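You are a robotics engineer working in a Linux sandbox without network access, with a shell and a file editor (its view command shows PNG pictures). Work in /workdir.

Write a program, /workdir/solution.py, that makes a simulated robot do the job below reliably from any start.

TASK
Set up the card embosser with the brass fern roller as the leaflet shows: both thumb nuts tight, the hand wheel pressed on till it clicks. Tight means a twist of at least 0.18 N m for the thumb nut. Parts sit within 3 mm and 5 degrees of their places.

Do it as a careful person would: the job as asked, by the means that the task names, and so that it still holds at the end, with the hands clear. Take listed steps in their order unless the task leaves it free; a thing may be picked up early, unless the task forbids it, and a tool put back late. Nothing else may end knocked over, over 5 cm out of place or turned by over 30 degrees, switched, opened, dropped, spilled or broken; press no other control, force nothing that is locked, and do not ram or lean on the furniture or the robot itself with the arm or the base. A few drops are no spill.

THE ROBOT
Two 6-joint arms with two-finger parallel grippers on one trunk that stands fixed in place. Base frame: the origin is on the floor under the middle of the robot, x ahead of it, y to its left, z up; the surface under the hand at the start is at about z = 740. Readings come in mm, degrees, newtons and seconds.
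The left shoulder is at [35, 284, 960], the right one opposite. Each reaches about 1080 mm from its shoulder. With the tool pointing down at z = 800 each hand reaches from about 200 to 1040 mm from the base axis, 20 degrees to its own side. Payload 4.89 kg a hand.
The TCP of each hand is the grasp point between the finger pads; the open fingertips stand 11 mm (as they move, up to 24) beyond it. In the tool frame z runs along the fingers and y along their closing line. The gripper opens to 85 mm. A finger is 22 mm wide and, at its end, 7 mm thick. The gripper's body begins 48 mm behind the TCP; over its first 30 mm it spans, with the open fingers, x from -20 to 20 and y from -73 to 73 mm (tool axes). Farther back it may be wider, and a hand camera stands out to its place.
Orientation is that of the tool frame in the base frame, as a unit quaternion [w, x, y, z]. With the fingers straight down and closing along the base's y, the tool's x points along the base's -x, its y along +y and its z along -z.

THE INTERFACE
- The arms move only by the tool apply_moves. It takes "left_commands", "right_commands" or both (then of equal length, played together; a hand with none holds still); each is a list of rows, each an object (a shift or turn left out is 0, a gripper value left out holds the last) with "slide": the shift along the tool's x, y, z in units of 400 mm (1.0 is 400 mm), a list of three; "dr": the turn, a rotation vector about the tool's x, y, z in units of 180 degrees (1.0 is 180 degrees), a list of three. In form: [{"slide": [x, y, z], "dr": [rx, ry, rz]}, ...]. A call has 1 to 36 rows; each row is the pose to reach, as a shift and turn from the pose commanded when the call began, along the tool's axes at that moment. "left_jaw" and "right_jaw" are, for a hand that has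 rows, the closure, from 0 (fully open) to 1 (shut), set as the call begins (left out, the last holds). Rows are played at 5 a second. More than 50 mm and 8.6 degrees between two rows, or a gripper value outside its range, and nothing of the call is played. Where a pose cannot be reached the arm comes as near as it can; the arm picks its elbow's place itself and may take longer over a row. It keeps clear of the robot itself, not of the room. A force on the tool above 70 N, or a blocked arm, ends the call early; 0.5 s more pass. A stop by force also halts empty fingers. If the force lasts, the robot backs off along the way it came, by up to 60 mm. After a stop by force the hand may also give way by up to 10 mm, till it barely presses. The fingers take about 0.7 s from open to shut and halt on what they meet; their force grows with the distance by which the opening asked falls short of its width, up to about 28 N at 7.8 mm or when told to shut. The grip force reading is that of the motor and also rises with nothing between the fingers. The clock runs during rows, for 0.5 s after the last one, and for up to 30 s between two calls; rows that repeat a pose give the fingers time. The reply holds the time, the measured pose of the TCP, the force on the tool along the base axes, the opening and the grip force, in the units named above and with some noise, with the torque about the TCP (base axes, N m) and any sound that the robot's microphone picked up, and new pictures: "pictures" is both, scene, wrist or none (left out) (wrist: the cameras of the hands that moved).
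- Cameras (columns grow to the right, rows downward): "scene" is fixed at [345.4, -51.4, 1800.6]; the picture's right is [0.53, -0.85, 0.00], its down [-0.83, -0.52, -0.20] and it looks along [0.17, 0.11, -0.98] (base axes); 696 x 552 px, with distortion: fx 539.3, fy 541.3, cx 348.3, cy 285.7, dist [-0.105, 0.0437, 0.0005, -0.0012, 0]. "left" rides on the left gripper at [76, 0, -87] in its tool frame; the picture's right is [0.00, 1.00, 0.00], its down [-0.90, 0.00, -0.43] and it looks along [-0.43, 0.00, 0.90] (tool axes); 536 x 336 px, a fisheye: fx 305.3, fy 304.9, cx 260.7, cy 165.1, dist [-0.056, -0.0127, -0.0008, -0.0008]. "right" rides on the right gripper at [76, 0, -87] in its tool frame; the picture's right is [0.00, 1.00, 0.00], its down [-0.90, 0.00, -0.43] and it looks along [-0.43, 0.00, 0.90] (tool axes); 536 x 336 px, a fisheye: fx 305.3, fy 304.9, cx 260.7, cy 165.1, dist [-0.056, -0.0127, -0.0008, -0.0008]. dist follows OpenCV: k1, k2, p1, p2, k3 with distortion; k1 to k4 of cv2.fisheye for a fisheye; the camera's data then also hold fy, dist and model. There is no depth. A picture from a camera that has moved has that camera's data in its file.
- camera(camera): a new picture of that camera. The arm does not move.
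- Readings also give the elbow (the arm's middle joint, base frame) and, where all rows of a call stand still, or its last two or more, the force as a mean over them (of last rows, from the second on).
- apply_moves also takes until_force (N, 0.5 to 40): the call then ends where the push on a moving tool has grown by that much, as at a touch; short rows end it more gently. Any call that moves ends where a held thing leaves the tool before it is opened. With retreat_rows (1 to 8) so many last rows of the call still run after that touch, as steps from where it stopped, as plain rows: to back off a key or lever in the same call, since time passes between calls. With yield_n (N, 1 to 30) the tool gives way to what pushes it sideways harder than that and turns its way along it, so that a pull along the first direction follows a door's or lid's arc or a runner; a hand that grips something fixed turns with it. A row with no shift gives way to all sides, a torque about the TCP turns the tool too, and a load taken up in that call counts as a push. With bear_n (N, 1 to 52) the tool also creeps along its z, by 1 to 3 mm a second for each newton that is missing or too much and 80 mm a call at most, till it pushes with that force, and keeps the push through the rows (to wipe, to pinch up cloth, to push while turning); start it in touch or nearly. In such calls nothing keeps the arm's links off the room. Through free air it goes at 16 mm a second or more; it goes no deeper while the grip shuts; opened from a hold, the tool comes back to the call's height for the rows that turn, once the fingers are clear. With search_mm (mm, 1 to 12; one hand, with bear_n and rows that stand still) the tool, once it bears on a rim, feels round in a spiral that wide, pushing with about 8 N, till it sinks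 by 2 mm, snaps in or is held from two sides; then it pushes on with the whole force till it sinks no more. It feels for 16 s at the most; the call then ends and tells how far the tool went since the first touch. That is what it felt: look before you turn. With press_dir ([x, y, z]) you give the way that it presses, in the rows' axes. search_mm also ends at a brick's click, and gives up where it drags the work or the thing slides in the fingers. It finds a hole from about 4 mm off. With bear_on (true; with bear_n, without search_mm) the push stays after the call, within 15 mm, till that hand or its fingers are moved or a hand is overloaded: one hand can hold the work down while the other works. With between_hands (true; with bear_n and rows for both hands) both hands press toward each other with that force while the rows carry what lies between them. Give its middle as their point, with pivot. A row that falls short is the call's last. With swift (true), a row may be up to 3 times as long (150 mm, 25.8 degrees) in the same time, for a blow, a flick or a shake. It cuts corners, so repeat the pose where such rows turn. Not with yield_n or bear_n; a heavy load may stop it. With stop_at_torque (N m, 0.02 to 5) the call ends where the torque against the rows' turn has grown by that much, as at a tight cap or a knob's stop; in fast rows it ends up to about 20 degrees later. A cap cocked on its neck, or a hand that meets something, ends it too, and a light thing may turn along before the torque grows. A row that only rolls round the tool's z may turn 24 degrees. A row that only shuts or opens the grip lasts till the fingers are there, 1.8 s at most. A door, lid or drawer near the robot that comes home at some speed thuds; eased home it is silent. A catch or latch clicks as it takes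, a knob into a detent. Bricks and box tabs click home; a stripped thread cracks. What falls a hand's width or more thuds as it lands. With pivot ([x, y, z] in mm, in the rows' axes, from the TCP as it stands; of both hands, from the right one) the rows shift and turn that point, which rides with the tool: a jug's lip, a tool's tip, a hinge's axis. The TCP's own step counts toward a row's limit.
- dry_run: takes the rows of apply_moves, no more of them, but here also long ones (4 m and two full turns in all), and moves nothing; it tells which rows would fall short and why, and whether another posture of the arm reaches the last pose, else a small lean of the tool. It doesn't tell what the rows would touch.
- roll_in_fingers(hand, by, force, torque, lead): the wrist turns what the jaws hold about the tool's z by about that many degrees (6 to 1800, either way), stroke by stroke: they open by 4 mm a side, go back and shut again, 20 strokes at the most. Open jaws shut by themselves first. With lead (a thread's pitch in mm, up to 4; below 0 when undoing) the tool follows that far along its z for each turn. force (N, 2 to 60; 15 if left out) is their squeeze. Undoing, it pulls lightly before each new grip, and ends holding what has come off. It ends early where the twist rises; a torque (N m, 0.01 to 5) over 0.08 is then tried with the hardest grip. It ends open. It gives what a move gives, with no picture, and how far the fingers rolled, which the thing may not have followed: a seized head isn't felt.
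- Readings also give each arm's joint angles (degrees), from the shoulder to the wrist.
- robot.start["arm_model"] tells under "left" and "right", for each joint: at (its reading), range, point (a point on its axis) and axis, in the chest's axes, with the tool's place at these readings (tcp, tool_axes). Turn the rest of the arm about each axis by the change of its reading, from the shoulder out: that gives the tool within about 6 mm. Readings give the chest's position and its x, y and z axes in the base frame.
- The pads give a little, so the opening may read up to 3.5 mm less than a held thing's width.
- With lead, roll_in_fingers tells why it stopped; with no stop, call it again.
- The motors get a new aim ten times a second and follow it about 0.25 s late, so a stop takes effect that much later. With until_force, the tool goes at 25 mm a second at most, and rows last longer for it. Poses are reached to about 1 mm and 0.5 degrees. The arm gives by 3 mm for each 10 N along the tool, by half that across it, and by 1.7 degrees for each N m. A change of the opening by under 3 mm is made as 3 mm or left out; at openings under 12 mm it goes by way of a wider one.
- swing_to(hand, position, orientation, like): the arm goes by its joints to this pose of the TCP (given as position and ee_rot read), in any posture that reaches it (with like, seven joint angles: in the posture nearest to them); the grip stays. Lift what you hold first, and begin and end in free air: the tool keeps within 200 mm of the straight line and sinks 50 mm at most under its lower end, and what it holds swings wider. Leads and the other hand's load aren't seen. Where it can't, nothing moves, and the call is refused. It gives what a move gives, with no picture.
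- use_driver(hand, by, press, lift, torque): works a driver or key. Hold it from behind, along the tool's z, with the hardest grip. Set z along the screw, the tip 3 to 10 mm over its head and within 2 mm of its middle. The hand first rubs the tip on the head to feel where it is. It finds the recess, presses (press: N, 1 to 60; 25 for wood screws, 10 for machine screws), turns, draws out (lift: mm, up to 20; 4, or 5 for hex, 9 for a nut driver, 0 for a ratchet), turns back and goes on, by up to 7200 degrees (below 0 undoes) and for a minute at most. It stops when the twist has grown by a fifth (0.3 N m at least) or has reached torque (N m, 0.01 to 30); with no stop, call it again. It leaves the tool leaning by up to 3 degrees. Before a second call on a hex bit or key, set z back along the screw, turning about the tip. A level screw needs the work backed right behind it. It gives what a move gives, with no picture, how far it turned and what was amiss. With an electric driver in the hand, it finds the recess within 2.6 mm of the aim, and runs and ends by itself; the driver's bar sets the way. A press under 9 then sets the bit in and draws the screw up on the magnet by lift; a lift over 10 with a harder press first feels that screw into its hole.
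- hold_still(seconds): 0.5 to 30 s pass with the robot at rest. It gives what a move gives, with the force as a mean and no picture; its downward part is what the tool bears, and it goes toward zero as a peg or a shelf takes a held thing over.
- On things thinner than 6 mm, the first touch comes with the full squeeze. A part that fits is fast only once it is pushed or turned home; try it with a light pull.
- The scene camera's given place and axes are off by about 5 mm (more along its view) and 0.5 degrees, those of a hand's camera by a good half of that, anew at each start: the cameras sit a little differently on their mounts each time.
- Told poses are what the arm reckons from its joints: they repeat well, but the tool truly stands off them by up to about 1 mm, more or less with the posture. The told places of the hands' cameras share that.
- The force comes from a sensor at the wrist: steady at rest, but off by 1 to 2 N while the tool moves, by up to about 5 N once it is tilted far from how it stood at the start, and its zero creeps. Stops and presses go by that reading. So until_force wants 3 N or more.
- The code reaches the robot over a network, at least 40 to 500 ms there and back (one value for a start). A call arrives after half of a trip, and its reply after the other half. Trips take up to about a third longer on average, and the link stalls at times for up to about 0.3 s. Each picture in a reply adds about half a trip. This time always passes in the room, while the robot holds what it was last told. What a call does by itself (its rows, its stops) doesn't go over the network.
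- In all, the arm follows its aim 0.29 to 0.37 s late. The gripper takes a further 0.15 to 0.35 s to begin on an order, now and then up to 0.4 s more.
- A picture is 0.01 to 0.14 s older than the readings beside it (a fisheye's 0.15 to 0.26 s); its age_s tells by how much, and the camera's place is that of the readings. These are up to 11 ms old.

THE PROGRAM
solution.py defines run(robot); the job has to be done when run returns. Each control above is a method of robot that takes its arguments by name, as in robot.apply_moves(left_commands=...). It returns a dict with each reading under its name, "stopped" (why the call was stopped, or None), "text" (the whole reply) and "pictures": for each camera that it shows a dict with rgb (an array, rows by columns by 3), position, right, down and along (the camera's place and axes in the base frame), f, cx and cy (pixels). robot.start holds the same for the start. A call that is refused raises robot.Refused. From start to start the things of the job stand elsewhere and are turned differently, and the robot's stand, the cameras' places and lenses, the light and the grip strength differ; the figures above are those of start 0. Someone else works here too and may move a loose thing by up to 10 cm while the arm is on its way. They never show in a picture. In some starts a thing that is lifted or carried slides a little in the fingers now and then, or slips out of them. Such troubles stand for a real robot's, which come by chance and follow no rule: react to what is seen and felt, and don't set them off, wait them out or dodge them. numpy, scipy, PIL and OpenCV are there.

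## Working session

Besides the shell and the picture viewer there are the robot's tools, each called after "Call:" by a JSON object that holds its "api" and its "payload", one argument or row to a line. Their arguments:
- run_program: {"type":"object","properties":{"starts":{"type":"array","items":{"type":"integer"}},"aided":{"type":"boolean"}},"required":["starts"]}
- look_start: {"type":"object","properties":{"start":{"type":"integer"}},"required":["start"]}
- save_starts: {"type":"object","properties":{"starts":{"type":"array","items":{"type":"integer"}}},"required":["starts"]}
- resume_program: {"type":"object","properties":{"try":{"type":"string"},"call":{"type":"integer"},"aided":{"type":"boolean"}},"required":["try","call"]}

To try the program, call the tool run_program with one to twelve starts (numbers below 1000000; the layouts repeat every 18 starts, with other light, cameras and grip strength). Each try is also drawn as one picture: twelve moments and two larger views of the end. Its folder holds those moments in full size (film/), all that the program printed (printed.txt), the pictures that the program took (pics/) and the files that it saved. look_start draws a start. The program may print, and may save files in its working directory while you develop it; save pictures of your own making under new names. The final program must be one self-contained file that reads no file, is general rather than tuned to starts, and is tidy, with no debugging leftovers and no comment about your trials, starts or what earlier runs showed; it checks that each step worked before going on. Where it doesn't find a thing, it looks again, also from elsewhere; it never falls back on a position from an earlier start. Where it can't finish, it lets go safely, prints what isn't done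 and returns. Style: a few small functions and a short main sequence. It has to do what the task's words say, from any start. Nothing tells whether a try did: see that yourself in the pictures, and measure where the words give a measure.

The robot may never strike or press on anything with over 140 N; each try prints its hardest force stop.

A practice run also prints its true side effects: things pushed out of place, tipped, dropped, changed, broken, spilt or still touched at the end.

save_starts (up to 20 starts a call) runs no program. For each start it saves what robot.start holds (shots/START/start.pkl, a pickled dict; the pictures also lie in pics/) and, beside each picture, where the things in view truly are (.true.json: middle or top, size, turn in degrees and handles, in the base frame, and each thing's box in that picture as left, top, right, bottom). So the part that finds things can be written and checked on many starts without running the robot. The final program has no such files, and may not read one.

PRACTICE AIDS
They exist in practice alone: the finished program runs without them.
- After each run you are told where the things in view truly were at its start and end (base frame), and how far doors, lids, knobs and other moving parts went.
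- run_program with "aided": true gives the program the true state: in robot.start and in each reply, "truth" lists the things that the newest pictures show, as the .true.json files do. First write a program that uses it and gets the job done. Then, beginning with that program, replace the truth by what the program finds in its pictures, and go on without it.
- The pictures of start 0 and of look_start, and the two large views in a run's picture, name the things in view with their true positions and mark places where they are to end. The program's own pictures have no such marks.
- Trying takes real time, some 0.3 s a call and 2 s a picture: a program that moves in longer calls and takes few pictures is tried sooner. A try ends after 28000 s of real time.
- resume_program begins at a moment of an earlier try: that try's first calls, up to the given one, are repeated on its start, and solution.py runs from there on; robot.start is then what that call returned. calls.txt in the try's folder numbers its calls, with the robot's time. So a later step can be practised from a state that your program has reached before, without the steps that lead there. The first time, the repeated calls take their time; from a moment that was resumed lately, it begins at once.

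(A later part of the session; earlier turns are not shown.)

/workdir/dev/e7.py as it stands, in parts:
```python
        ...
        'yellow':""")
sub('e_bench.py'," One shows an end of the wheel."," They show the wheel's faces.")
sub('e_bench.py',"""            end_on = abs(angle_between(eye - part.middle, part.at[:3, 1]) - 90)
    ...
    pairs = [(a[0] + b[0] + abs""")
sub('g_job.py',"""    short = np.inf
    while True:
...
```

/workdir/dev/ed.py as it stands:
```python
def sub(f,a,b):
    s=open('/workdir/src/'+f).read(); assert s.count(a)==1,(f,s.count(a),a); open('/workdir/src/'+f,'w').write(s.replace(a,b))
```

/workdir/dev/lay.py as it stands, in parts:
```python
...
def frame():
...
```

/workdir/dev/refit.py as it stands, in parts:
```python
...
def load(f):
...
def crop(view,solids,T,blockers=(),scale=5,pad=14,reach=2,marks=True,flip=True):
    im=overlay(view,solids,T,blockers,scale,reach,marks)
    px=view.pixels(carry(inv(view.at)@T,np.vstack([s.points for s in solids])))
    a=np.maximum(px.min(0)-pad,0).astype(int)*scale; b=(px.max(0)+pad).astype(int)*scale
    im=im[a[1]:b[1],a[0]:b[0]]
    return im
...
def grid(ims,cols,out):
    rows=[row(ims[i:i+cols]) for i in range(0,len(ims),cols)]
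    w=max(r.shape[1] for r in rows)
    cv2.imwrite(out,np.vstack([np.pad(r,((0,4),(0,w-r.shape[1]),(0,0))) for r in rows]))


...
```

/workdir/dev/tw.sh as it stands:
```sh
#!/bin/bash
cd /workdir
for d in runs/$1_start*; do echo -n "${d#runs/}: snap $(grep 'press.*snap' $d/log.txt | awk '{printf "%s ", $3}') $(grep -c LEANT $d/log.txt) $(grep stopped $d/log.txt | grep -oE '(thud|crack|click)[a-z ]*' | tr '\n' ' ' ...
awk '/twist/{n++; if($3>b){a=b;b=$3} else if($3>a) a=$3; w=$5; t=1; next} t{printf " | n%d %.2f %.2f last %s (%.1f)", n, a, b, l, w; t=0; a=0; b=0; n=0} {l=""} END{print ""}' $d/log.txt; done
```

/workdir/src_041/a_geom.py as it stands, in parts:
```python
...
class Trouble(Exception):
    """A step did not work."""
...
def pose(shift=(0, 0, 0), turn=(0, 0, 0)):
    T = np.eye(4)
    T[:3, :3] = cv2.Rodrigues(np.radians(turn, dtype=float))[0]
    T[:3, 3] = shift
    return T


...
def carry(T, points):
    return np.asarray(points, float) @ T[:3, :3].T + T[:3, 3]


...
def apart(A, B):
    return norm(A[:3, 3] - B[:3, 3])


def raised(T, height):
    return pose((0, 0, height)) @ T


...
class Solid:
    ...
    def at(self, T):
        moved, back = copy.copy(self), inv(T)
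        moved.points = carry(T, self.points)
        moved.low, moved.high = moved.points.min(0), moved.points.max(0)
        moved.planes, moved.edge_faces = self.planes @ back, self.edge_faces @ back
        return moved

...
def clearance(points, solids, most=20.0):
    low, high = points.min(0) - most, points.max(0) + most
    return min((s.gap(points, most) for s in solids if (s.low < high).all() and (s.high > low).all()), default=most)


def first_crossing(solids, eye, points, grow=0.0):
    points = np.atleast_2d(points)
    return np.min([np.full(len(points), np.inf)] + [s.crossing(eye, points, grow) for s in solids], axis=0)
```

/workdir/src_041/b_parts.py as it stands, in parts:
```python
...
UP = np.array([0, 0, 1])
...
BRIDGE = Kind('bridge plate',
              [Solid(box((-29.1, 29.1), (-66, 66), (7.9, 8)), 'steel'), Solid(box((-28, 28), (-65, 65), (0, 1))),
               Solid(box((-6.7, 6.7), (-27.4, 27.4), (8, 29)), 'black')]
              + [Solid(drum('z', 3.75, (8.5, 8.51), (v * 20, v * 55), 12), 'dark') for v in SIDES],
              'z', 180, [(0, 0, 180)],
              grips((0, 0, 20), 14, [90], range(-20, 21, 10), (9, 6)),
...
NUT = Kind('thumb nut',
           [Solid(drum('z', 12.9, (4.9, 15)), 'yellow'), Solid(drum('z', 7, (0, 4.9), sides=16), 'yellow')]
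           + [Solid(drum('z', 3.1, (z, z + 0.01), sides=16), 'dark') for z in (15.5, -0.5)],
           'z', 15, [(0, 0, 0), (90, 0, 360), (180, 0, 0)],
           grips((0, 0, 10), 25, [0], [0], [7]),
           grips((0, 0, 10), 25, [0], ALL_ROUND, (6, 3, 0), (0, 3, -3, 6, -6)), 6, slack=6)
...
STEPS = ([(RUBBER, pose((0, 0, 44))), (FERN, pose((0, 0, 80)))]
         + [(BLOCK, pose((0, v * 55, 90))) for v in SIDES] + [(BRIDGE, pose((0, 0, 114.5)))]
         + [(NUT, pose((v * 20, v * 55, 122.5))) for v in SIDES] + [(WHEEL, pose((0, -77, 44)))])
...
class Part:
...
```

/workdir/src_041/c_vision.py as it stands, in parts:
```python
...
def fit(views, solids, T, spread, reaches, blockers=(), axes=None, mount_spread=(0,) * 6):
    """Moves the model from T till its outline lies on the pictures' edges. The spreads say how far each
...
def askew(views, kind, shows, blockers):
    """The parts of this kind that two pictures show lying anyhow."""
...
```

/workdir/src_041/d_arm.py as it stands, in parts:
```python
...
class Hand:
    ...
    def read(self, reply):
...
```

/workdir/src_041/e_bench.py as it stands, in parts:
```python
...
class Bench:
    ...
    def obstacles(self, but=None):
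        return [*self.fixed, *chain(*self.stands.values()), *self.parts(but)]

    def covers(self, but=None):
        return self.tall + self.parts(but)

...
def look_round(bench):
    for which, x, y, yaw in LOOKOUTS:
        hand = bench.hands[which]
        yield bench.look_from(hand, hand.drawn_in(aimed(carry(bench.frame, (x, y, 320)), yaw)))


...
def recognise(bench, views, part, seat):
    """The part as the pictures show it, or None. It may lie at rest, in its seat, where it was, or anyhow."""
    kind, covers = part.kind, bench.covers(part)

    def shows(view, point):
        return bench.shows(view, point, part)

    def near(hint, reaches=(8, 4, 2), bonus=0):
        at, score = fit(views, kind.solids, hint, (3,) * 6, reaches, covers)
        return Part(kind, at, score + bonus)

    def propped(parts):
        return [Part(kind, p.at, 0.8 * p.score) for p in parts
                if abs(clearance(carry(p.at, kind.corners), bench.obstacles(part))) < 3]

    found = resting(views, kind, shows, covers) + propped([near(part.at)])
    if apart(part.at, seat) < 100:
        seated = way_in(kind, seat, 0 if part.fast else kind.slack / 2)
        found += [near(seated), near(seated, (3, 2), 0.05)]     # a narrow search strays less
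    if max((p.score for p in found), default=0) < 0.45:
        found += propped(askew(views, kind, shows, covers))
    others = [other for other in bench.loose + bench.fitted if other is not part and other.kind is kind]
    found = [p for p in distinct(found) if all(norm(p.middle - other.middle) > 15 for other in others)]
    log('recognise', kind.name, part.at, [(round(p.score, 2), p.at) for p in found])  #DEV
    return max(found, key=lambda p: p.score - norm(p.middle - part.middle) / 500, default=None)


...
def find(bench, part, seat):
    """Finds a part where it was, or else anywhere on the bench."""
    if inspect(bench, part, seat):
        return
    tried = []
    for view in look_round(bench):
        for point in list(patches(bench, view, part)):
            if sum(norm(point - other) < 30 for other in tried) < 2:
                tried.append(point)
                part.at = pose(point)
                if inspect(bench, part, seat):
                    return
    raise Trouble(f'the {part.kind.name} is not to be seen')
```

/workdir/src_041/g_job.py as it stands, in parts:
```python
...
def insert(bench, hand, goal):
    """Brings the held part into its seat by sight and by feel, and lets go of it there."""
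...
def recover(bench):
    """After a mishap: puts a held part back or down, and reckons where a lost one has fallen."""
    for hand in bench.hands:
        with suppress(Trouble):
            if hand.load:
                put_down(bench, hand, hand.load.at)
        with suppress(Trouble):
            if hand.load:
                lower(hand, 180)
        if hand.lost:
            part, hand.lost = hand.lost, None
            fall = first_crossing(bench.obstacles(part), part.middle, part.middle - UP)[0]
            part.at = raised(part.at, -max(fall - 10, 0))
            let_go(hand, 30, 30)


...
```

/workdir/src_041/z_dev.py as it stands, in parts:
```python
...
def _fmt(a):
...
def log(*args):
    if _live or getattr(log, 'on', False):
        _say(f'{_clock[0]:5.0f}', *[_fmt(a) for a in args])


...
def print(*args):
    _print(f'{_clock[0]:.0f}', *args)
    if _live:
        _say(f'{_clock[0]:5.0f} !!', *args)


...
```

```bash
cd /workdir; for s in 216 217 221 223 228; do echo "== $s"; awk '/EXP dropped/{print; n=0; f=1; next} f&&/in seat/{print; if(++n>=1) f=0}' runs/042_start$s/log.txt | sed 's/\[k[0-9a-z_]*\]//; s/  */ /g; s/Trying again: EXP//' | cut -c1-120 | paste - -; done; dev/tw.sh 042; grep -c stroke runs/042*/log.txt | tr '\n' ' '; grep -A3 'EXP dropped bridge' runs/042_start218/log.txt | cut -c1-250
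```

```text
== 216
 386 !!  dropped pressure block at [-0. -0. 0.].	 401 in seat? 0.73 1.22 <-0.3 -0.5 -0.4 | -1.2 -0.1 -0.3>
 444 !!  dropped bridge plate at [-6. -2. 0.].	 458 in seat? 13.10 14.98 <-4.7 -2.2 12.0 | -4.7 -14.2 -0.1>
 557 !!  dropped thumb nut at [-5. 5. 0.].	 586 in seat? 169.07 90.00 <19.9 127.2 -109.6 | 80.7 47.4 47.4>
 898 !!  dropped thumb nut at [ -3. -14. 0.].	 928 in seat? 239.85 0.00 <-12.3 -206.1 -122.0 | 0.0 0.0 -0.2>
== 217
 306 !!  dropped pressure block at [-0. -0. 0.].	 322 in seat? 0.84 1.28 <-0.1 -0.8 -0.1 | -1.3 -0.0 -0.5>
 355 !!  dropped bridge plate at [-7. -9. 0.].	 529 in seat? 16.08 12.37 <-7.8 -9.1 10.8 | -4.5 -11.5 -0.6>
 617 !!  dropped thumb nut at [-0. 14. 0.].	 660 in seat? 167.68 89.49 <-6.7 126.5 -109.9 | -74.3 52.5 31.3>
 910 !!  dropped thumb nut at [ 0. -0. 0.].	 925 in seat? 0.51 1.52 <0.1 0.4 4.7 | 1.5 -0.1 0.8>
== 221
 346 !!  dropped pressure block at [-4. -2. 0.].	 370 in seat? 24.99 54.66 <-11.0 -3.9 22.1 | 8.6 54.2 16.8>
 476 !!  dropped bridge plate at [ 0. -0. 0.].	 491 in seat? 1.11 0.26 <0.9 0.6 -0.0 | 0.2 -0.1 0.0>
 536 !!  dropped thumb nut at [0. 0. 0.].	 551 in seat? 0.44 1.88 <0.0 0.4 4.8 | 1.7 -0.8 1.1>
 709 !!  dropped thumb nut at [-2. -8. 0.].	 728 in seat? 121.99 90.00 <-13.1 -51.9 -109.6 | 6.2 124.3 124.3>
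== 223
 365 !!  dropped pressure block at [ 1. -16. 0.].	 389 in seat? 224.30 180.00 <52.6 -207.7 -66.3 | 155.3 91.0 0.0>
 616 !!  dropped bridge plate at [ 0. -6. 0.].	 759 in seat? 10.33 9.17 <1.1 -4.3 9.4 | 5.6 7.2 -0.1>
 902 !!  dropped thumb nut at [-0. 0. 0.].	 916 in seat? 0.58 1.41 <0.4 -0.4 4.8 | -1.2 -0.8 2.0>
 1113 !!  dropped thumb nut at [-0. -0. 0.].	 1126 in seat? 0.48 0.80 <-0.0 0.3 4.6 | 0.2 -0.8 2.6>
== 228
 281 !!  dropped pressure block at [-2. -3. 0.].	 305 in seat? 161.24 90.00 <-28.3 -139.8 -75.2 | -13.7 -89.2 -13.7>
 452 !!  dropped bridge plate at [ 0. -0. 0.].	 464 in seat? 0.67 0.39 <-0.4 0.3 -0.4 | 0.3 0.2 0.5>
 505 !!  dropped thumb nut at [-7. 12. 0.].	 527 in seat? 118.11 90.00 <-11.5 42.5 -109.6 | 88.1 -21.6 -21.6>
 957 !!  dropped thumb nut at [ -0. -14. 0.].	 984 in seat? 174.27 180.00 <-29.1 -134.4 -107.0 | 180.0 -0.0 -0.0>
042_start216: snap 22  0 thud  | n3 0.31 0.37 last  (24.8) | n8 0.31 0.33 last  (23.9)
042_start217: snap 22  0  | n3 0.29 0.36 last  (25.0) | n8 0.32 0.33 last  (24.6)
042_start218: snap  0 
042_start221: snap 22  0 thud  | n6 0.34 0.37 last  (24.0) | n7 0.33 0.34 last  (24.0)
042_start223: snap 18  0 thud  | n25 0.33 0.37 last  (24.5) | n8 0.34 0.41 last  (24.5)
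042_start228: snap 22  0 thud thud thud thud  | n7 0.27 0.41 last  (24.6) | n7 0.33 0.40 last  (24.6)
runs/042_start216/log.txt:12 runs/042_start217/log.txt:13 runs/042_start218/log.txt:0 runs/042_start221/log.txt:14 runs/042_start223/log.txt:14 runs/042_start228/log.txt:12   370 !! Trying again: EXP dropped bridge plate at [ -1. -12.   0.].
  388 recognise bridge plate <783.6 63.1 839.8 | 0.2 0.0 0.0> ()
   [k026_inspect]   414 recognise bridge plate <847.7 425.8 750.0 | 0.0 0.0 0.0> ()
   [k027_inspect]   432 recognise bridge plate <844.7 396.0 750.0 | 0.0 0.0 0.0> ()
```

```bash
cd /workdir; cat dev/v14.py; cat dev/refit.py; for s in 217 218 223; do grep -B1 -A2 'EXP dropped bridge' runs/042_start$s/log.txt | cut -c1-200; done
```

```text
from refit import *
import collections,re
res=collections.defaultdict(list)
for f in sorted(sum((glob.glob('/workdir/runs/'+a+'_inspect.pkl') for a in sys.argv[2:]),[])):
    d=load(f)
    if not re.search(sys.argv[1],d['kind']) or not d['seen']: continue
    r=recognise(d['bench'],d['views'],d['part'],d['bench'].frame@d['seat'])
    if not r: print(f[14:32],'LOST',S._fmt(d['seen'])); continue
    res[d['kind']].append((round(d['seen'][1],2),round(r.score,2)))
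    if apart(r.at,d['seen'][0])>2 or r.kind.askance(r.at,d['seen'][0])>5: print(f[14:32],d['kind'],S._fmt(d['seen']),'->',S._fmt((r.at,r.score)))
for k,v in res.items(): v=np.array(v); print(k,len(v),'min',v.min(0),'p10',np.percentile(v,10,axis=0).round(2),'mean',v.mean(0).round(2))
import sys, pickle, glob, cv2, numpy as np
sys.path.insert(0,'/workdir')
import solution as S
from solution import *
from builtins import print
K={k.name:k for k,_ in STEPS}
def sol(ds):
    out=[]
    for d in ds:
        s=Solid.__new__(Solid); s.__dict__=d; out.append(s)
    return out
def load(f):
    d=pickle.load(open(f,'rb'))
    d['views']=[View(v[0],v[1],v[2],sol(v[3])) if len(v)==4 else View(v[0],np.array(v[0]['position'])-((0.9,0.6,-0.15) if v[1][0,3]>1 or 'k002' in f else (-0.4,-0.35,0.9)),v[1],sol(v[2])) for v in d['views']]
    for k in('solids','blockers','tall'):
        if k in d: d[k]=sol(d[k])
    if 'kind' in d:
        b=Bench.__new__(Bench); b.frame=d['frame']; b.tall=d['tall']; b.fixed=sol(d['fixed']) if 'fixed' in d else [TABLE_TOP]+b.tall
        b.stands={}; b.loose=[Part(K[n],T) for n,T in d['loose']]; b.fitted=[Part(K[n],T) for n,T in d['fitted']]
        d['bench']=b; d['part']=Part(K[d['kind']],d['at']); d['seat']=STEPS[min(len(b.fitted),7)][1]
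    return d
def overlay(view, solids, T, blockers=(), scale=2, reach=2, marks=True):
    image = cv2.resize(view.lens['rgb'], None, fx=scale, fy=scale, interpolation=cv2.INTER_CUBIC)[..., ::-1].copy()
    if not marks: return image
    C, local = inv(view.at) @ T, placed([*blockers,*view.fingers], inv(T))
    points, paints, edge, normal = edges_near(view, solids, C, reach, local)
    px=view.pixels(carry(C, points)); miss = abs(((px - edge) * normal).sum(1))
    for p, m, n in zip((px + 0.5) * scale - 0.5, miss, normal):
        cv2.circle(image, tuple(int(round(v)) for v in p), 1, (255,0,255) if not n.any() else (0, 255, 0) if m < 1 else (255, 200, 0), -1)
    return image
def crop(view,solids,T,blockers=(),scale=5,pad=14,reach=2,marks=True,flip=True):
    im=overlay(view,solids,T,blockers,scale,reach,marks)
    px=view.pixels(carry(inv(view.at)@T,np.vstack([s.points for s in solids])))
    a=np.maximum(px.min(0)-pad,0).astype(int)*scale; b=(px.max(0)+pad).astype(int)*scale
    im=im[a[1]:b[1],a[0]:b[0]]
    return im
def row(ims,out=None):
    h=max(i.shape[0] for i in ims)
    im=np.hstack([np.pad(i,((0,h-i.shape[0]),(0,4),(0,0))) for i in ims])
    if out: cv2.imwrite(out,im)
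    return im
def grid(ims,cols,out):
    rows=[row(ims[i:i+cols]) for i in range(0,len(ims),cols)]
    w=max(r.shape[1] for r in rows)
    cv2.imwrite(out,np.vstack([np.pad(r,((0,4),(0,w-r.shape[1]),(0,0))) for r in rows]))


def load_bench(run):
    d=pickle.load(open(run+'/bench.pkl','rb'))
    d['mount']=dict(zip(('left','right'),d['mounts']))
    d['looks']=[(n,c,View(v[0],v[1],d['mount'][n],sol(v[3]))) for n,c,v in d['looks']]
    d['tall']=sol(d['tall']); d['fixed']=sol(d['fixed'])
    return d
  344   gripped <0.4 -0.2 0.2 | -0.1 0.1 0.2> 14.00 27.00 [-0.90 0.40 0.70]
  355 !! Trying again: EXP dropped bridge plate at [-7. -9.  0.].
  373 recognise bridge plate <728.2 66.6 838.5 | 0.0 -0.1 0.0> ()
   [k026_inspect]   397 recognise bridge plate <747.9 415.9 750.0 | 0.0 0.0 0.0> ()
  356   gripped <0.3 -0.2 0.3 | -0.1 0.3 -0.0> 14.10 36.70 [-0.30 0.10 0.50]
  370 !! Trying again: EXP dropped bridge plate at [ -1. -12.   0.].
  388 recognise bridge plate <783.6 63.1 839.8 | 0.2 0.0 0.0> ()
   [k026_inspect]   414 recognise bridge plate <847.7 425.8 750.0 | 0.0 0.0 0.0> ()
  603   gripped <0.2 -0.2 -0.9 | -0.1 -0.2 0.0> 14.00 28.50 [-1.00 0.50 1.10]
  616 !! Trying again: EXP dropped bridge plate at [ 0. -6.  0.].
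  631 recognise bridge plate <684.8 -30.7 839.9 | 0.0 0.2 0.6> ()
   [k042_inspect]   655 recognise bridge plate <698.2 341.9 750.0 | 0.0 0.0 0.0> ()
```

```bash
cd /workdir; python3 - <<'E'
import sys; sys.path.insert(0,'dev')
from ed import sub
sub('g_job.py',"""            fall = first_crossing(bench.obstacles(part), part.middle, part.middle - UP)[0]
            part.at = raised(part.at, -max(fall - 10, 0))
""","""            while clearance(carry(part.at, part.kind.skin), bench.obstacles(part)) > 2:
                part.at = raised(part.at, -2)
""")
sub('e_bench.py',"""    def propped(parts):
        return [Part(kind, p.at, 0.8 * p.score) for p in parts
                if abs(clearance(carry(p.at, kind.corners), bench.obstacles(part))) < 3]
""","""    def propped(parts):
        \"\"\"Those that touch something and have not sunk into it.\"\"\"
        return [Part(kind, p.at, 0.8 * p.score) for p in parts
                if clearance(carry(p.at, kind.skin), obstacles) < 3 and clearance(carry(p.at, kind.corners), obstacles) > -3]
""")
sub('e_bench.py',"""    kind, covers = part.kind, bench.covers(part)

    def shows""","""    kind, covers, obstacles = part.kind, bench.covers(part), bench.obstacles(part)

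    def shows""")
sub('e_bench.py',"""    tried = []
    for view in look_round(bench):""","""    last, tried = part.at, []
    for view in look_round(bench):""")
sub('e_bench.py',"""    raise Trouble(f'the {part.kind.name} is not to be seen')""","""    part.at = last
    raise Trouble(f'the {part.kind.name} is not to be seen')""")
E
./build.sh dev; cd dev; cat > v20.py <<'E'
from refit import *
import re,time
for run in sorted(glob.glob('/workdir/runs/042*')):
    L=open(run+'/log.txt').read()
    for m in re.finditer(r'EXP dropped (\w+ \w+).*?\[(k\d+_inspect)\]',L,re.S):
        d=load(f'{run}/{m.group(2)}.pkl'); b,part=d['bench'],d['part']
        if part.kind is NUT: continue
        part.at=raised(part.at,60)
        while clearance(carry(part.at, part.kind.skin), b.obstacles(part)) > 2: part.at = raised(part.at, -2)
        seat=min((b.frame@s for k,s in STEPS if k is part.kind),key=lambda s:apart(s,part.at)); t=time.time()
        r=recognise(b,d['views'],part,seat)
        print(run[-3:],m.group(1),S._fmt(inv(seat)@part.at),'was',d['seen'] and S._fmt((inv(seat)@d['seen'][0],d['seen'][1])),'now',r and S._fmt((inv(seat)@r.at,r.score)),round(time.time()-t))
E
python3 v20.py
```

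```text
1535 ../solution.py
216 pressure block <0.2 -0.1 22.5 | 0.3 0.1 -0.2> was (<-0.3 -0.5 -0.4 | -1.2 -0.1 -0.3>, 0.98) now (<-0.3 -0.5 -0.4 | -1.2 -0.1 -0.3>, 0.98) 0
216 bridge plate <-5.0 -2.3 14.7 | 0.0 0.0 -180.0> was (<-4.5 -2.0 12.0 | -4.8 -14.2 -0.3>, 0.71) now (<-4.5 -2.0 12.0 | -4.8 -14.2 -0.3>, 0.69) 0
217 pressure block <-0.6 0.2 22.5 | 0.3 -0.1 0.2> was (<-0.1 -0.8 -0.1 | -1.3 -0.0 -0.5>, 0.85) now (<-0.1 -0.8 -0.1 | -1.3 -0.0 -0.5>, 0.85) 0
217 bridge plate <-7.0 -8.8 14.0 | 0.0 -0.1 -0.1> was None now (<-7.8 -8.7 13.2 | -5.4 -14.9 -0.4>, 0.33) 0
218 pressure block <-0.5 0.3 22.5 | -0.5 0.1 0.3> was (<0.6 -0.3 -0.3 | 0.1 -1.1 0.4>, 0.95) now (<0.7 -0.3 -0.3 | 0.1 -1.3 0.5>, 0.93) 1
218 bridge plate <-1.6 -12.2 13.3 | 0.2 0.0 0.1> was None now None 0
221 pressure block <-2.9 -2.7 24.1 | -0.3 0.1 0.0> was (<-9.6 -4.1 21.8 | 7.2 50.4 15.3>, 0.76) now (<-9.6 -4.2 21.8 | 6.9 50.6 15.5>, 0.74) 3
221 bridge plate <-0.5 0.4 13.4 | -0.1 -0.1 -0.1> was (<0.9 0.6 -0.0 | 0.2 -0.1 0.0>, 0.86) now (<0.9 0.6 -0.0 | 0.2 -0.1 0.0>, 0.86) 0
223 pressure block <0.3 -15.5 15.2 | 0.1 -0.0 0.0> was (<55.3 -208.6 -66.3 | 156.6 88.8 0.0>, 0.73) now (<55.3 -208.6 -66.3 | 156.6 88.8 0.0>, 0.73) 1
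223 bridge plate <-0.5 -5.5 13.4 | 0.0 0.2 0.2> was None now (<1.7 -5.7 12.8 | 3.1 7.4 1.7>, 0.31) 6
228 pressure block <-1.7 -3.0 24.4 | -0.5 0.2 0.4> was (<-28.0 -140.3 -75.2 | -14.1 -89.2 -14.1>, 0.89) now (<-28.0 -140.3 -75.2 | -14.1 -89.2 -14.1>, 0.89) 1
228 bridge plate <0.1 -0.5 13.4 | 0.2 -0.0 0.1> was (<-0.4 0.3 -0.4 | 0.3 0.2 0.5>, 0.93) now (<-0.4 0.3 -0.4 | 0.3 0.2 0.5>, 0.93) 0
```

```bash
cd /workdir; python3 - <<'E'
import sys; sys.path.insert(0,'dev')
from ed import sub
sub('e_bench.py',"""        found += propped(askew(views, kind, shows, covers))
""","""        tilted = [near(part.at @ pose(turn=(x, y, 0)), (12, 8, 4, 2)) for x, y in product((-7, 0, 7), (-14, 0, 14))]
        found += propped(tilted + askew(views, kind, shows, covers))
""")
sub('e_bench.py',"""        return [Part(kind, p.at, 0.8 * p.score) for p in parts
                if clearance(carry(p.at, kind.skin), obstacles) < 3 and clearance(carry(p.at, kind.corners), obstacles) > -3]
""","""        return [Part(kind, p.at, 0.8 * p.score) for p in parts if clearance(carry(p.at, kind.skin), obstacles) < 3
                and clearance(carry(p.at, kind.corners), obstacles) > -3]
""")
E
./build.sh dev; cd dev; python3 v20.py | grep bridge; time python3 v14.py '.' '04[12]_start2[01][46]/k*'
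```

```text
1536 ../solution.py
216 bridge plate <-5.0 -2.3 14.7 | 0.0 0.0 -180.0> was (<-4.5 -2.0 12.0 | -4.8 -14.2 -0.3>, 0.71) now (<-4.5 -2.0 12.0 | -4.8 -14.2 -0.3>, 0.69) 0
217 bridge plate <-7.0 -8.8 14.0 | 0.0 -0.1 -0.1> was None now (<-7.9 -8.6 13.3 | -5.7 -16.2 -0.1>, 0.42) 1
218 bridge plate <-1.6 -12.2 13.3 | 0.2 0.0 0.1> was None now (<0.3 -12.0 12.2 | 2.2 6.0 0.3>, 0.30) 1
221 bridge plate <-0.5 0.4 13.4 | -0.1 -0.1 -0.1> was (<0.9 0.6 -0.0 | 0.2 -0.1 0.0>, 0.86) now (<0.9 0.6 -0.0 | 0.2 -0.1 0.0>, 0.86) 0
223 bridge plate <-0.5 -5.5 13.4 | 0.0 0.2 0.2> was None now (<0.5 -5.6 13.3 | 5.5 15.5 0.2>, 0.57) 7
228 bridge plate <0.1 -0.5 13.4 | 0.2 -0.0 0.1> was (<-0.4 0.3 -0.4 | 0.3 0.2 0.5>, 0.93) now (<-0.4 0.3 -0.4 | 0.3 0.2 0.5>, 0.93) 0
pressure block 25 min [0.83 0.83] p10 [0.87 0.86] mean [0.94 0.94]
rubber roller 8 min [0.59 0.59] p10 [0.64 0.64] mean [0.72 0.73]
fern roller 8 min [0.47 0.47] p10 [0.51 0.51] mean [0.57 0.58]
bridge plate 9 min [0.67 0.67] p10 [0.7  0.69] mean [0.83 0.82]
thumb nut 39 min [0.59 0.59] p10 [0.81 0.81] mean [0.92 0.92]
hand wheel 16 min [0.41 0.41] p10 [0.6 0.6] mean [0.81 0.79]
real	0m47.097s
user	0m45.701s
sys	0m0.954s
```

```bash
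cd /workdir/dev; cat > v21.py <<'E'
from refit import *
ims=[]
for run,k in(('218','k025'),('217','k025')):
    d=load(glob.glob(f'/workdir/runs/042_start{run}/{k}_inspect.pkl')[0]); b,part=d['bench'],d['part']
    part.at=raised(part.at,60)
    while clearance(carry(part.at, part.kind.skin), b.obstacles(part)) > 2: part.at = raised(part.at, -2)
    seat=b.frame@STEPS[4][1]
    for spread,reaches in (((3,)*6,(12,8,4,2)),((3,3,3,8,8,8),(12,8,4,2)),((3,3,3,8,8,8),(20,12,8,4,3,2))):
        fs=[fit(d['views'],BRIDGE.solids,part.at@pose(turn=(x,y,0)),spread,reaches,b.covers(part)) for x,y in product((-7,0,7),(-14,0,14))]
        T,s=max(fs,key=lambda f:f[1]); print(run,spread,reaches,S._fmt((inv(seat)@T,s)),[round(f[1],2) for f in fs], clearance(carry(T,BRIDGE.skin),b.obstacles(part)),clearance(carry(T,BRIDGE.corners),b.obstacles(part)))
    ims+=[crop(v,BRIDGE.solids,T,b.covers(part),scale=3,pad=20) for v in d['views']]
grid(ims,2,'/workdir/pics/a.png')
E
python3 v21.py
```

```text
Traceback (most recent call last):
  File "/workdir/dev/v21.py", line 4, in <module>
    d=load(glob.glob(f'/workdir/runs/042_start{run}/{k}_inspect.pkl')[0]); b,part=d['bench'],d['part']
           ~~~~~~~~~~~~~~~~~~~~~~~~~~~~~~~~~~~~~~~~~~~~~~~~~~~~~~~~~~^^^
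IndexError: list index out of range
```

View /workdir/pics/a.png

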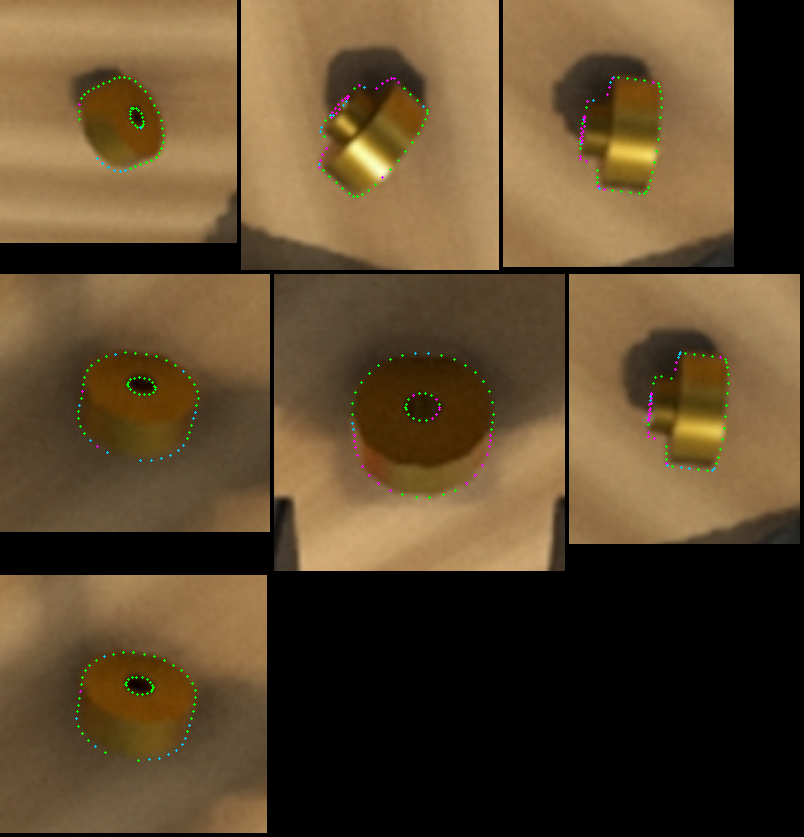

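```bash
cd /workdir && ls && ls src && wc -l src/*.py && cat build.sh exp.sh && ls dev | head -100
```

```text
__pycache__
build.sh
dev
exp.sh
pics
runs
shots
show_truth.py
solution.py
src
src_016
src_020
src_023
src_028
src_032
src_033
src_034
src_041
src_old
start0
a_geom.py
b_parts.py
c_vision.py
d_arm.py
e_bench.py
f_plan.py
g_job.py
z_dev.py
  127 src/a_geom.py
  178 src/b_parts.py
  258 src/c_vision.py
  174 src/d_arm.py
  219 src/e_bench.py
  157 src/f_plan.py
  322 src/g_job.py
  101 src/z_dev.py
 1536 total
#!/bin/bash
# build.sh dev|final
cd /workdir/src
if [ "$1" = final ]; then cat [a-y]_*.py | grep -v '#DEV' > ../solution.py; else cat [a-z]_*.py > ../solution.py; fi
python3 -m py_compile ../solution.py && wc -l ../solution.py
#!/bin/bash
# exp.sh file : dev build with an experiment's run() appended
cd /workdir; cat src/[a-z]_*.py $1 > solution.py; python3 -m py_compile solution.py && wc -l solution.py
base.py
cal0.py
cam.py
e1.py
e2.py
e3.py
e4.py
e5.py
e6.py
e7.py
e8.py
ed.py
eng.py
exp1.py
exp2.py
exp20.py
exp21.py
exp22.py
exp23.py
exp24.py
exp25.py
exp3.py
exp4.py
exp5.py
exp6.py
exp7.py
fitframe.py
fitparts.py
frames.json
lay.py
mkstate.py
mont.py
ortho.py
r1.txt
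r2.txt
refit.py
rev.sh
solution_old.py
stat_in.py
stat_slip.py
t_cal.py
t_far.py
t_flip.py
t_flip2.py
t_fore.py
t_lay.py
t_loop.py
t_map.py
t_map5.py
t_mask.py
t_n5.py
t_plan.py
t_plan2.py
t_plan3.py
t_r2.py
t_r3.py
t_rand.py
t_rand2.py
t_spot.py
t_why.py
t_x.py
truth.py
tw.sh
v1.py
v10.py
v11.py
v12.py
v13.py
v14.py
v15.py
v16.py
v2.py
v20.py
v21.py
v3.py
v4.py
v5.py
v6.py
v7.py
v8.py
v9.py
```

```bash
cd /workdir && cat src/a_geom.py src/b_parts.py
```

```text
"""Sets up the card embosser as its leaflet shows.

Parts are found by fitting their outlines in the hand cameras' pictures. Lengths are in mm, angles in
degrees, and a pose is a 4 x 4 matrix. Each part's axes are those it has in the finished embosser:
x away from the robot, y to the left along the rollers, z up.
"""
import copy
from contextlib import suppress
from dataclasses import dataclass
from functools import cached_property, lru_cache
from itertools import chain, islice, product

import cv2
import numpy as np
from numpy.linalg import inv, norm
from scipy.spatial import ConvexHull
from scipy.spatial.transform import Rotation


class Trouble(Exception):
    """A step did not work."""


# ---------------------------------------------------------------- geometry

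def pose(shift=(0, 0, 0), turn=(0, 0, 0)):
    T = np.eye(4)
    T[:3, :3] = cv2.Rodrigues(np.radians(turn, dtype=float))[0]
    T[:3, 3] = shift
    return T


def about(axis, angle):
    return pose(turn=angle * np.eye(3)['xyz'.index(axis)])


def carry(T, points):
    return np.asarray(points, float) @ T[:3, :3].T + T[:3, 3]


def turn_of(T):
    return np.degrees(cv2.Rodrigues(T[:3, :3].copy())[0].ravel())


def angle_between(a, b):
    return np.degrees(np.arccos(np.clip(np.dot(a, b) / norm(a) / norm(b), -1, 1)))


def apart(A, B):
    return norm(A[:3, 3] - B[:3, 3])


def raised(T, height):
    return pose((0, 0, height)) @ T


def backed(T, distance):
    return T @ pose((0, 0, -distance))


def box(x, y, z):
    return np.array(list(product(x, y, z)), float)


def drum(axis, radii, levels, middle=(0, 0), sides=32):
    a = np.arange(sides) * 2 * np.pi / sides
    rings = [np.insert(middle + r * np.c_[np.cos(a), np.sin(a)], 'xyz'.index(axis), h, axis=1)
             for r, h in zip(np.broadcast_to(radii, len(levels)), levels)]
    return np.vstack(rings)


def skin(x, y, z, step=8):
    """Points all over a box."""
    grid = box(*[np.linspace(a, b, int(abs(b - a) / step) + 2) for a, b in (x, y, z)])
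    return grid[((grid == grid.min(0)) | (grid == grid.max(0))).any(1)]


class Solid:
    """A convex body. Its paint names the colour by which its outline is found; faces across the bare
    axis don't have that colour."""

    def __init__(self, points, paint=None, bare=None):
        self.points, self.paint = np.array(points, float), paint
        self.low, self.high = self.points.min(0), self.points.max(0)
        hull = ConvexHull(self.points)
        faces = hull.equations
        self.planes = np.unique(faces.round(6), axis=0)
        edges = np.array([(*np.delete(hull.simplices[i], k), i, j)
                          for i, others in enumerate(hull.neighbors) for k, j in enumerate(others)
                          if j > i and faces[i, :3] @ faces[j, :3] < 0.9999])
        if bare:
            faces[abs(faces[:, 'xyz'.index(bare)]) > 0.99] = (0, 0, 0, -1)
        self.edges, self.edge_faces = edges[:, :2], faces[edges[:, 2:]]

    def at(self, T):
        moved, back = copy.copy(self), inv(T)
        moved.points = carry(T, self.points)
        moved.low, moved.high = moved.points.min(0), moved.points.max(0)
        moved.planes, moved.edge_faces = self.planes @ back, self.edge_faces @ back
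        return moved

    def gap(self, points, most):
        """How far the nearest point is outside the body, counted up to the given most."""
        near = points[((points > self.low - most) & (points < self.high + most)).all(1)]
        return (near @ self.planes[:, :3].T + self.planes[:, 3]).max(1).min(initial=most)

    def crossing(self, eye, points, grow=0.0):
        """Where the sight lines enter the body (1 is at the point), or infinity where they miss it."""
        start = self.planes[:, :3] @ eye + self.planes[:, 3] - grow
        slope = (points - eye) @ self.planes[:, :3].T
        t = -start / np.where(abs(slope) < 1e-9, 1e-9, slope)
        enter, leave = np.where(slope < 0, t, -np.inf).max(1), np.where(slope >= 0, t, np.inf).min(1)
        return np.where((enter < leave) & (leave > 0), enter, np.inf)


def placed(solids, T):
    return [solid.at(T) for solid in solids]


def clearance(points, solids, most=20.0):
    low, high = points.min(0) - most, points.max(0) + most
    return min((s.gap(points, most) for s in solids if (s.low < high).all() and (s.high > low).all()), default=most)


def first_crossing(solids, eye, points, grow=0.0):
    points = np.atleast_2d(points)
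    return np.min([np.full(len(points), np.inf)] + [s.crossing(eye, points, grow) for s in solids], axis=0)


# ---------------------------------------------------------------- the embosser and its parts

TABLE = 740
UP = np.array([0, 0, 1])
DOWN = about('y', 180)
SIDES = (1, -1)
POST = ((10.75, 11), (10.75, 111.7), (13.2, 114.1), (28.7, 114.1), (28.7, 11))
FOOT = ((28.7, 11), (28.7, 49.5), (37.8, 11))
FRAME = ([Solid(box((-49.6, 49.6), (-74.6, 74.6), (0, 11)), 'green')]
         + [Solid(box((-10.75, 10.75), (v * 48.3, v * 61.8), (11, 34)), 'green') for v in SIDES]
         + [Solid([(u * x, v * y, z) for x, z in shape for y in (48.3, 61.8)], 'green')
            for shape, u, v in product((POST, FOOT), SIDES, SIDES)]
         + [Solid(drum('z', 4.3, (11, 13.8), (u * 40.1, v * 30.2), 12), 'steel') for u, v in product(SIDES, SIDES)]
         + [Solid(drum('z', 3, (114, 127.3), (v * 20, v * 55), 12), 'steel') for v in SIDES])
LEAFLET = [Solid([(x, y, z) for x, z in ((0, 4), (149, 266), (153, 264), (4, 2)) for y in (-210, 210)], 'steel')]
LEAFLET_BULK = [Solid([(x, y, z) for x, z in ((-2, 0), (149, 268), (175, 255), (28, 0)) for y in (-210, 210)]),
                Solid(box((0, 193), (-210, 210), (0, 4))), Solid(box((60, 193), (-150, 150), (0, 105)))]
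TABLE_TOP = Solid(box((0, 1500), (-1500, 1500), (0, TABLE)))
# In the frame's axes: the corners of the bench (with a margin), the wall, and the room the finished embosser takes.
BENCH = np.array([(-200, -510), (300, 510)])
WALL = Solid(box((311, 700), (-900, 900), (-100, 900)))
ASSEMBLED = Solid(box((-33, 33), (-68, 68), (0, 144)))
# Round the fern roller: its cradle with the spare roller. Round the wheel: its chock.
CRADLE = [Solid(box((-102, 102), (v * 49, v * 64), (-32, 3))) for v in SIDES] + [
    Solid(drum('y', 18, (-63, 63), (72, 0), 12))]
CHOCK = [Solid(box((u * 21, u * 33), (-23, 23), (-32, -20))) for u in SIDES]


def fingertip(width):
    """How far the fingertips stand beyond the TCP at this opening."""
    return np.sqrt(57.15 ** 2 - (width / 2 - 5.3) ** 2) - 32.4


@dataclass(eq=False)
class Grip:
    tool: np.ndarray    # the TCP in the part's axes
    width: float
    cost: float

    @property
    def opening(self):
        return self.width + 12

    @cached_property
    def tips(self):
        outer = self.opening / 2 + 7.5
        return carry(self.tool, box((-11, 11), (-outer, outer), [fingertip(self.width)]))


def grips(middle, width, yaws, leans, depths, shifts=(0,), cost=0):
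    """Grips across a point of a part. The fingers close along the part's y turned by yaw and lean about that
    line; their tips reach beyond the point by depth, and stand beside it by shift."""
    return [Grip(pose(middle) @ about('z', yaw) @ about('y', -lean) @ DOWN @ pose((shift, 0, depth - fingertip(width))),
                 width, cost + abs(shift) + 3 * max(8 - depth, 0))
            for yaw, lean, depth, shift in product(yaws, leans, depths, shifts)]


@dataclass(eq=False)
class Kind:
    name: str
    solids: list        # it is found by the paint of the first, or else by a black one
    axis: str           # a turn about this axis by a multiple of the step leaves it the same
    step: int
    rests: list         # ways to lie on the table, handiest first: (tilt, spin, span of distinct headings)
    fitting: list       # grips with which it can be fitted
    moving: list        # grips with which it can be moved or turned over
    entry: float        # this far short of its seat it is clear of the embosser
    slack: float = 0    # this far short of its seat it may sit before it is fastened
    stand: float = 0    # its height in its cradle or chock

    @cached_property
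    def marks(self):
        paints = [solid.paint for solid in self.solids if solid is self.solids[0] or solid.paint == 'black']
        return {paint: np.vstack([solid.points for solid in self.solids if solid.paint == paint]) for paint in paints}

    @property
    def paint(self):
        return self.solids[0].paint

    @property
    def body(self):
        return self.marks[self.paint]

    @cached_property
    def turns(self):
        return [about(self.axis, angle) for angle in range(0, 360, self.step)]

    @cached_property
    def corners(self):
        return np.vstack([solid.points for solid in self.solids])

    @cached_property
    def skin(self):
        return np.vstack([skin(*zip(solid.low, solid.high)) for solid in self.solids])

    def askance(self, A, B):
        """The angle between its axis in one pose and in another."""
        return angle_between(*(T[:3, 'xyz'.index(self.axis)] for T in (A, B)))

    def lying(self, tilt, spin):
        """Its pose at rest on a table at height 0."""
        T = about('x', tilt) @ about('z', spin)
        return raised(T, -carry(T, self.corners)[:, 2].min())


def roller(name, paint, stub, span, entry):
    solids = [Solid(drum('y', (17, 17.9, 17.9, 17), (-42.1, -41.2, 41.2, 42.1)), paint)] + [
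        Solid(drum('y', radius, ends), 'steel', 'y') for radius, ends in [(12, (-47, 47)), (9.8, (-63, 63))] + stub]
    across = [(0, 0, 0), 36, (90, -90)]
    return Kind(name, solids, 'y', 10, [(0, 0, span)], grips(*across, (0, 15, -15), [9]),
                grips(*across, range(-45, 46, 15), [9]), entry, stand=32)


ALL_ROUND = range(0, 360, 15)
RUBBER = roller('rubber roller', 'black', [(4.5, (-79.5, 0))], 360, 82)
FERN = roller('fern roller', 'brass', [], 180, 46)
BLOCK = Kind('pressure block',
             [Solid(box((-9.8, 9.8), (-7.6, 7.6), (0.2, 23.7)), 'red')]
             + [Solid(box((-14.8, 14.8), (v * 7.6, v * 10.6), (4.1, 23.7)), 'red') for v in SIDES],
             'z', 180, [(0, 0, 180), (90, 90, 360), (90, 0, 360), (180, 0, 180)],
             grips((0, 0, 19), 21, [0], range(-20, 21, 10), (8, 6)),
             grips((0, 0, 14), 21, [0], ALL_ROUND, (8, 5, 2), (0, 3, -3))
             + grips((0, 0, 14), 30, [90], ALL_ROUND, (8, 5, 2), (0, 3, -3), cost=5), 25)
BRIDGE = Kind('bridge plate',
              [Solid(box((-29.1, 29.1), (-66, 66), (7.9, 8)), 'steel'), Solid(box((-28, 28), (-65, 65), (0, 1))),
               Solid(box((-6.7, 6.7), (-27.4, 27.4), (8, 29)), 'black')]
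              + [Solid(drum('z', 3.75, (8.5, 8.51), (v * 20, v * 55), 12), 'dark') for v in SIDES],
              'z', 180, [(0, 0, 180)],
              grips((0, 0, 20), 14, [90], range(-20, 21, 10), (9, 6)),
              grips((0, 0, 20), 14, [90], ALL_ROUND, (9, 6, 3, 0))
              + grips((0, 0, 20), 56, [0], ALL_ROUND, (9, 6, 3, 0), cost=10), 14)
NUT = Kind('thumb nut',
           [Solid(drum('z', 12.9, (4.9, 15)), 'yellow'), Solid(drum('z', 7, (0, 4.9), sides=16), 'yellow')]
           + [Solid(drum('z', 3.1, (z, z + 0.01), sides=16), 'dark') for z in (15.5, -0.5)],
           'z', 15, [(0, 0, 0), (90, 0, 360), (180, 0, 0)],
           grips((0, 0, 10), 25, [0], [0], [7]),
           grips((0, 0, 10), 25, [0], ALL_ROUND, (6, 3, 0), (0, 3, -3, 6, -6)), 6, slack=6)
WHEEL = Kind('hand wheel',
             [Solid(drum('y', (22.8, 25.7, 25.7), (-11, -8.1, 11)), 'red'),
              Solid(drum('y', 9.5, (-11.6, -11.5), sides=16), 'yellow'),
              Solid(drum('y', 5, (11.5, 11.6), sides=16), 'dark')],
             'y', 10, [(0, 0, 360), (-90, 0, 0), (90, 0, 0)],
             grips((0, -3, 0), 52, [90], (20, 30, 45), (9, 5, 2)) + grips((0, -3, 0), 52, [90], [15], (5, 2), cost=10)
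             + grips((0, -3, 0), 52, [-90], (-20, -30, -45), (9, 5, 2), cost=20),
             grips((0, 0, 0), 52, [90], ALL_ROUND, (9, 5, 1)) + grips((0, 0, 14), 22, (0, 180), [0], [10]),
             18, slack=8, stand=32)
# Shut fingers with the edge of their tips on the middle of the wheel's cap.
PRESSING = grips((0, -11.6, 0), 0, [90], (35, 45), [0], [11])
STANDS = {FERN: CRADLE, WHEEL: CHOCK}

# The leaflet's steps: each part and its seat in the frame's axes.
STEPS = ([(RUBBER, pose((0, 0, 44))), (FERN, pose((0, 0, 80)))]
         + [(BLOCK, pose((0, v * 55, 90))) for v in SIDES] + [(BRIDGE, pose((0, 0, 114.5)))]
         + [(NUT, pose((v * 20, v * 55, 122.5))) for v in SIDES] + [(WHEEL, pose((0, -77, 44)))])


def way_in(kind, seat, distance):
    """Where a part is this far short of its seat: the wheel comes from the side, the others from above."""
    return seat @ pose((0, -distance, 0)) if kind is WHEEL else raised(seat, distance)


@dataclass(eq=False)
class Part:
    kind: Kind
    at: np.ndarray
    score: float = 0.0      # how well it matched the pictures
    fast: bool = False      # tightened or clicked home
    frame: np.ndarray = None    # the embosser's frame as reckoned by the hand that saw it last

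    @property
    def solids(self):
        return placed(self.kind.solids, self.at)

    @property
    def middle(self):
        return carry(self.at, self.kind.body).mean(0)
```

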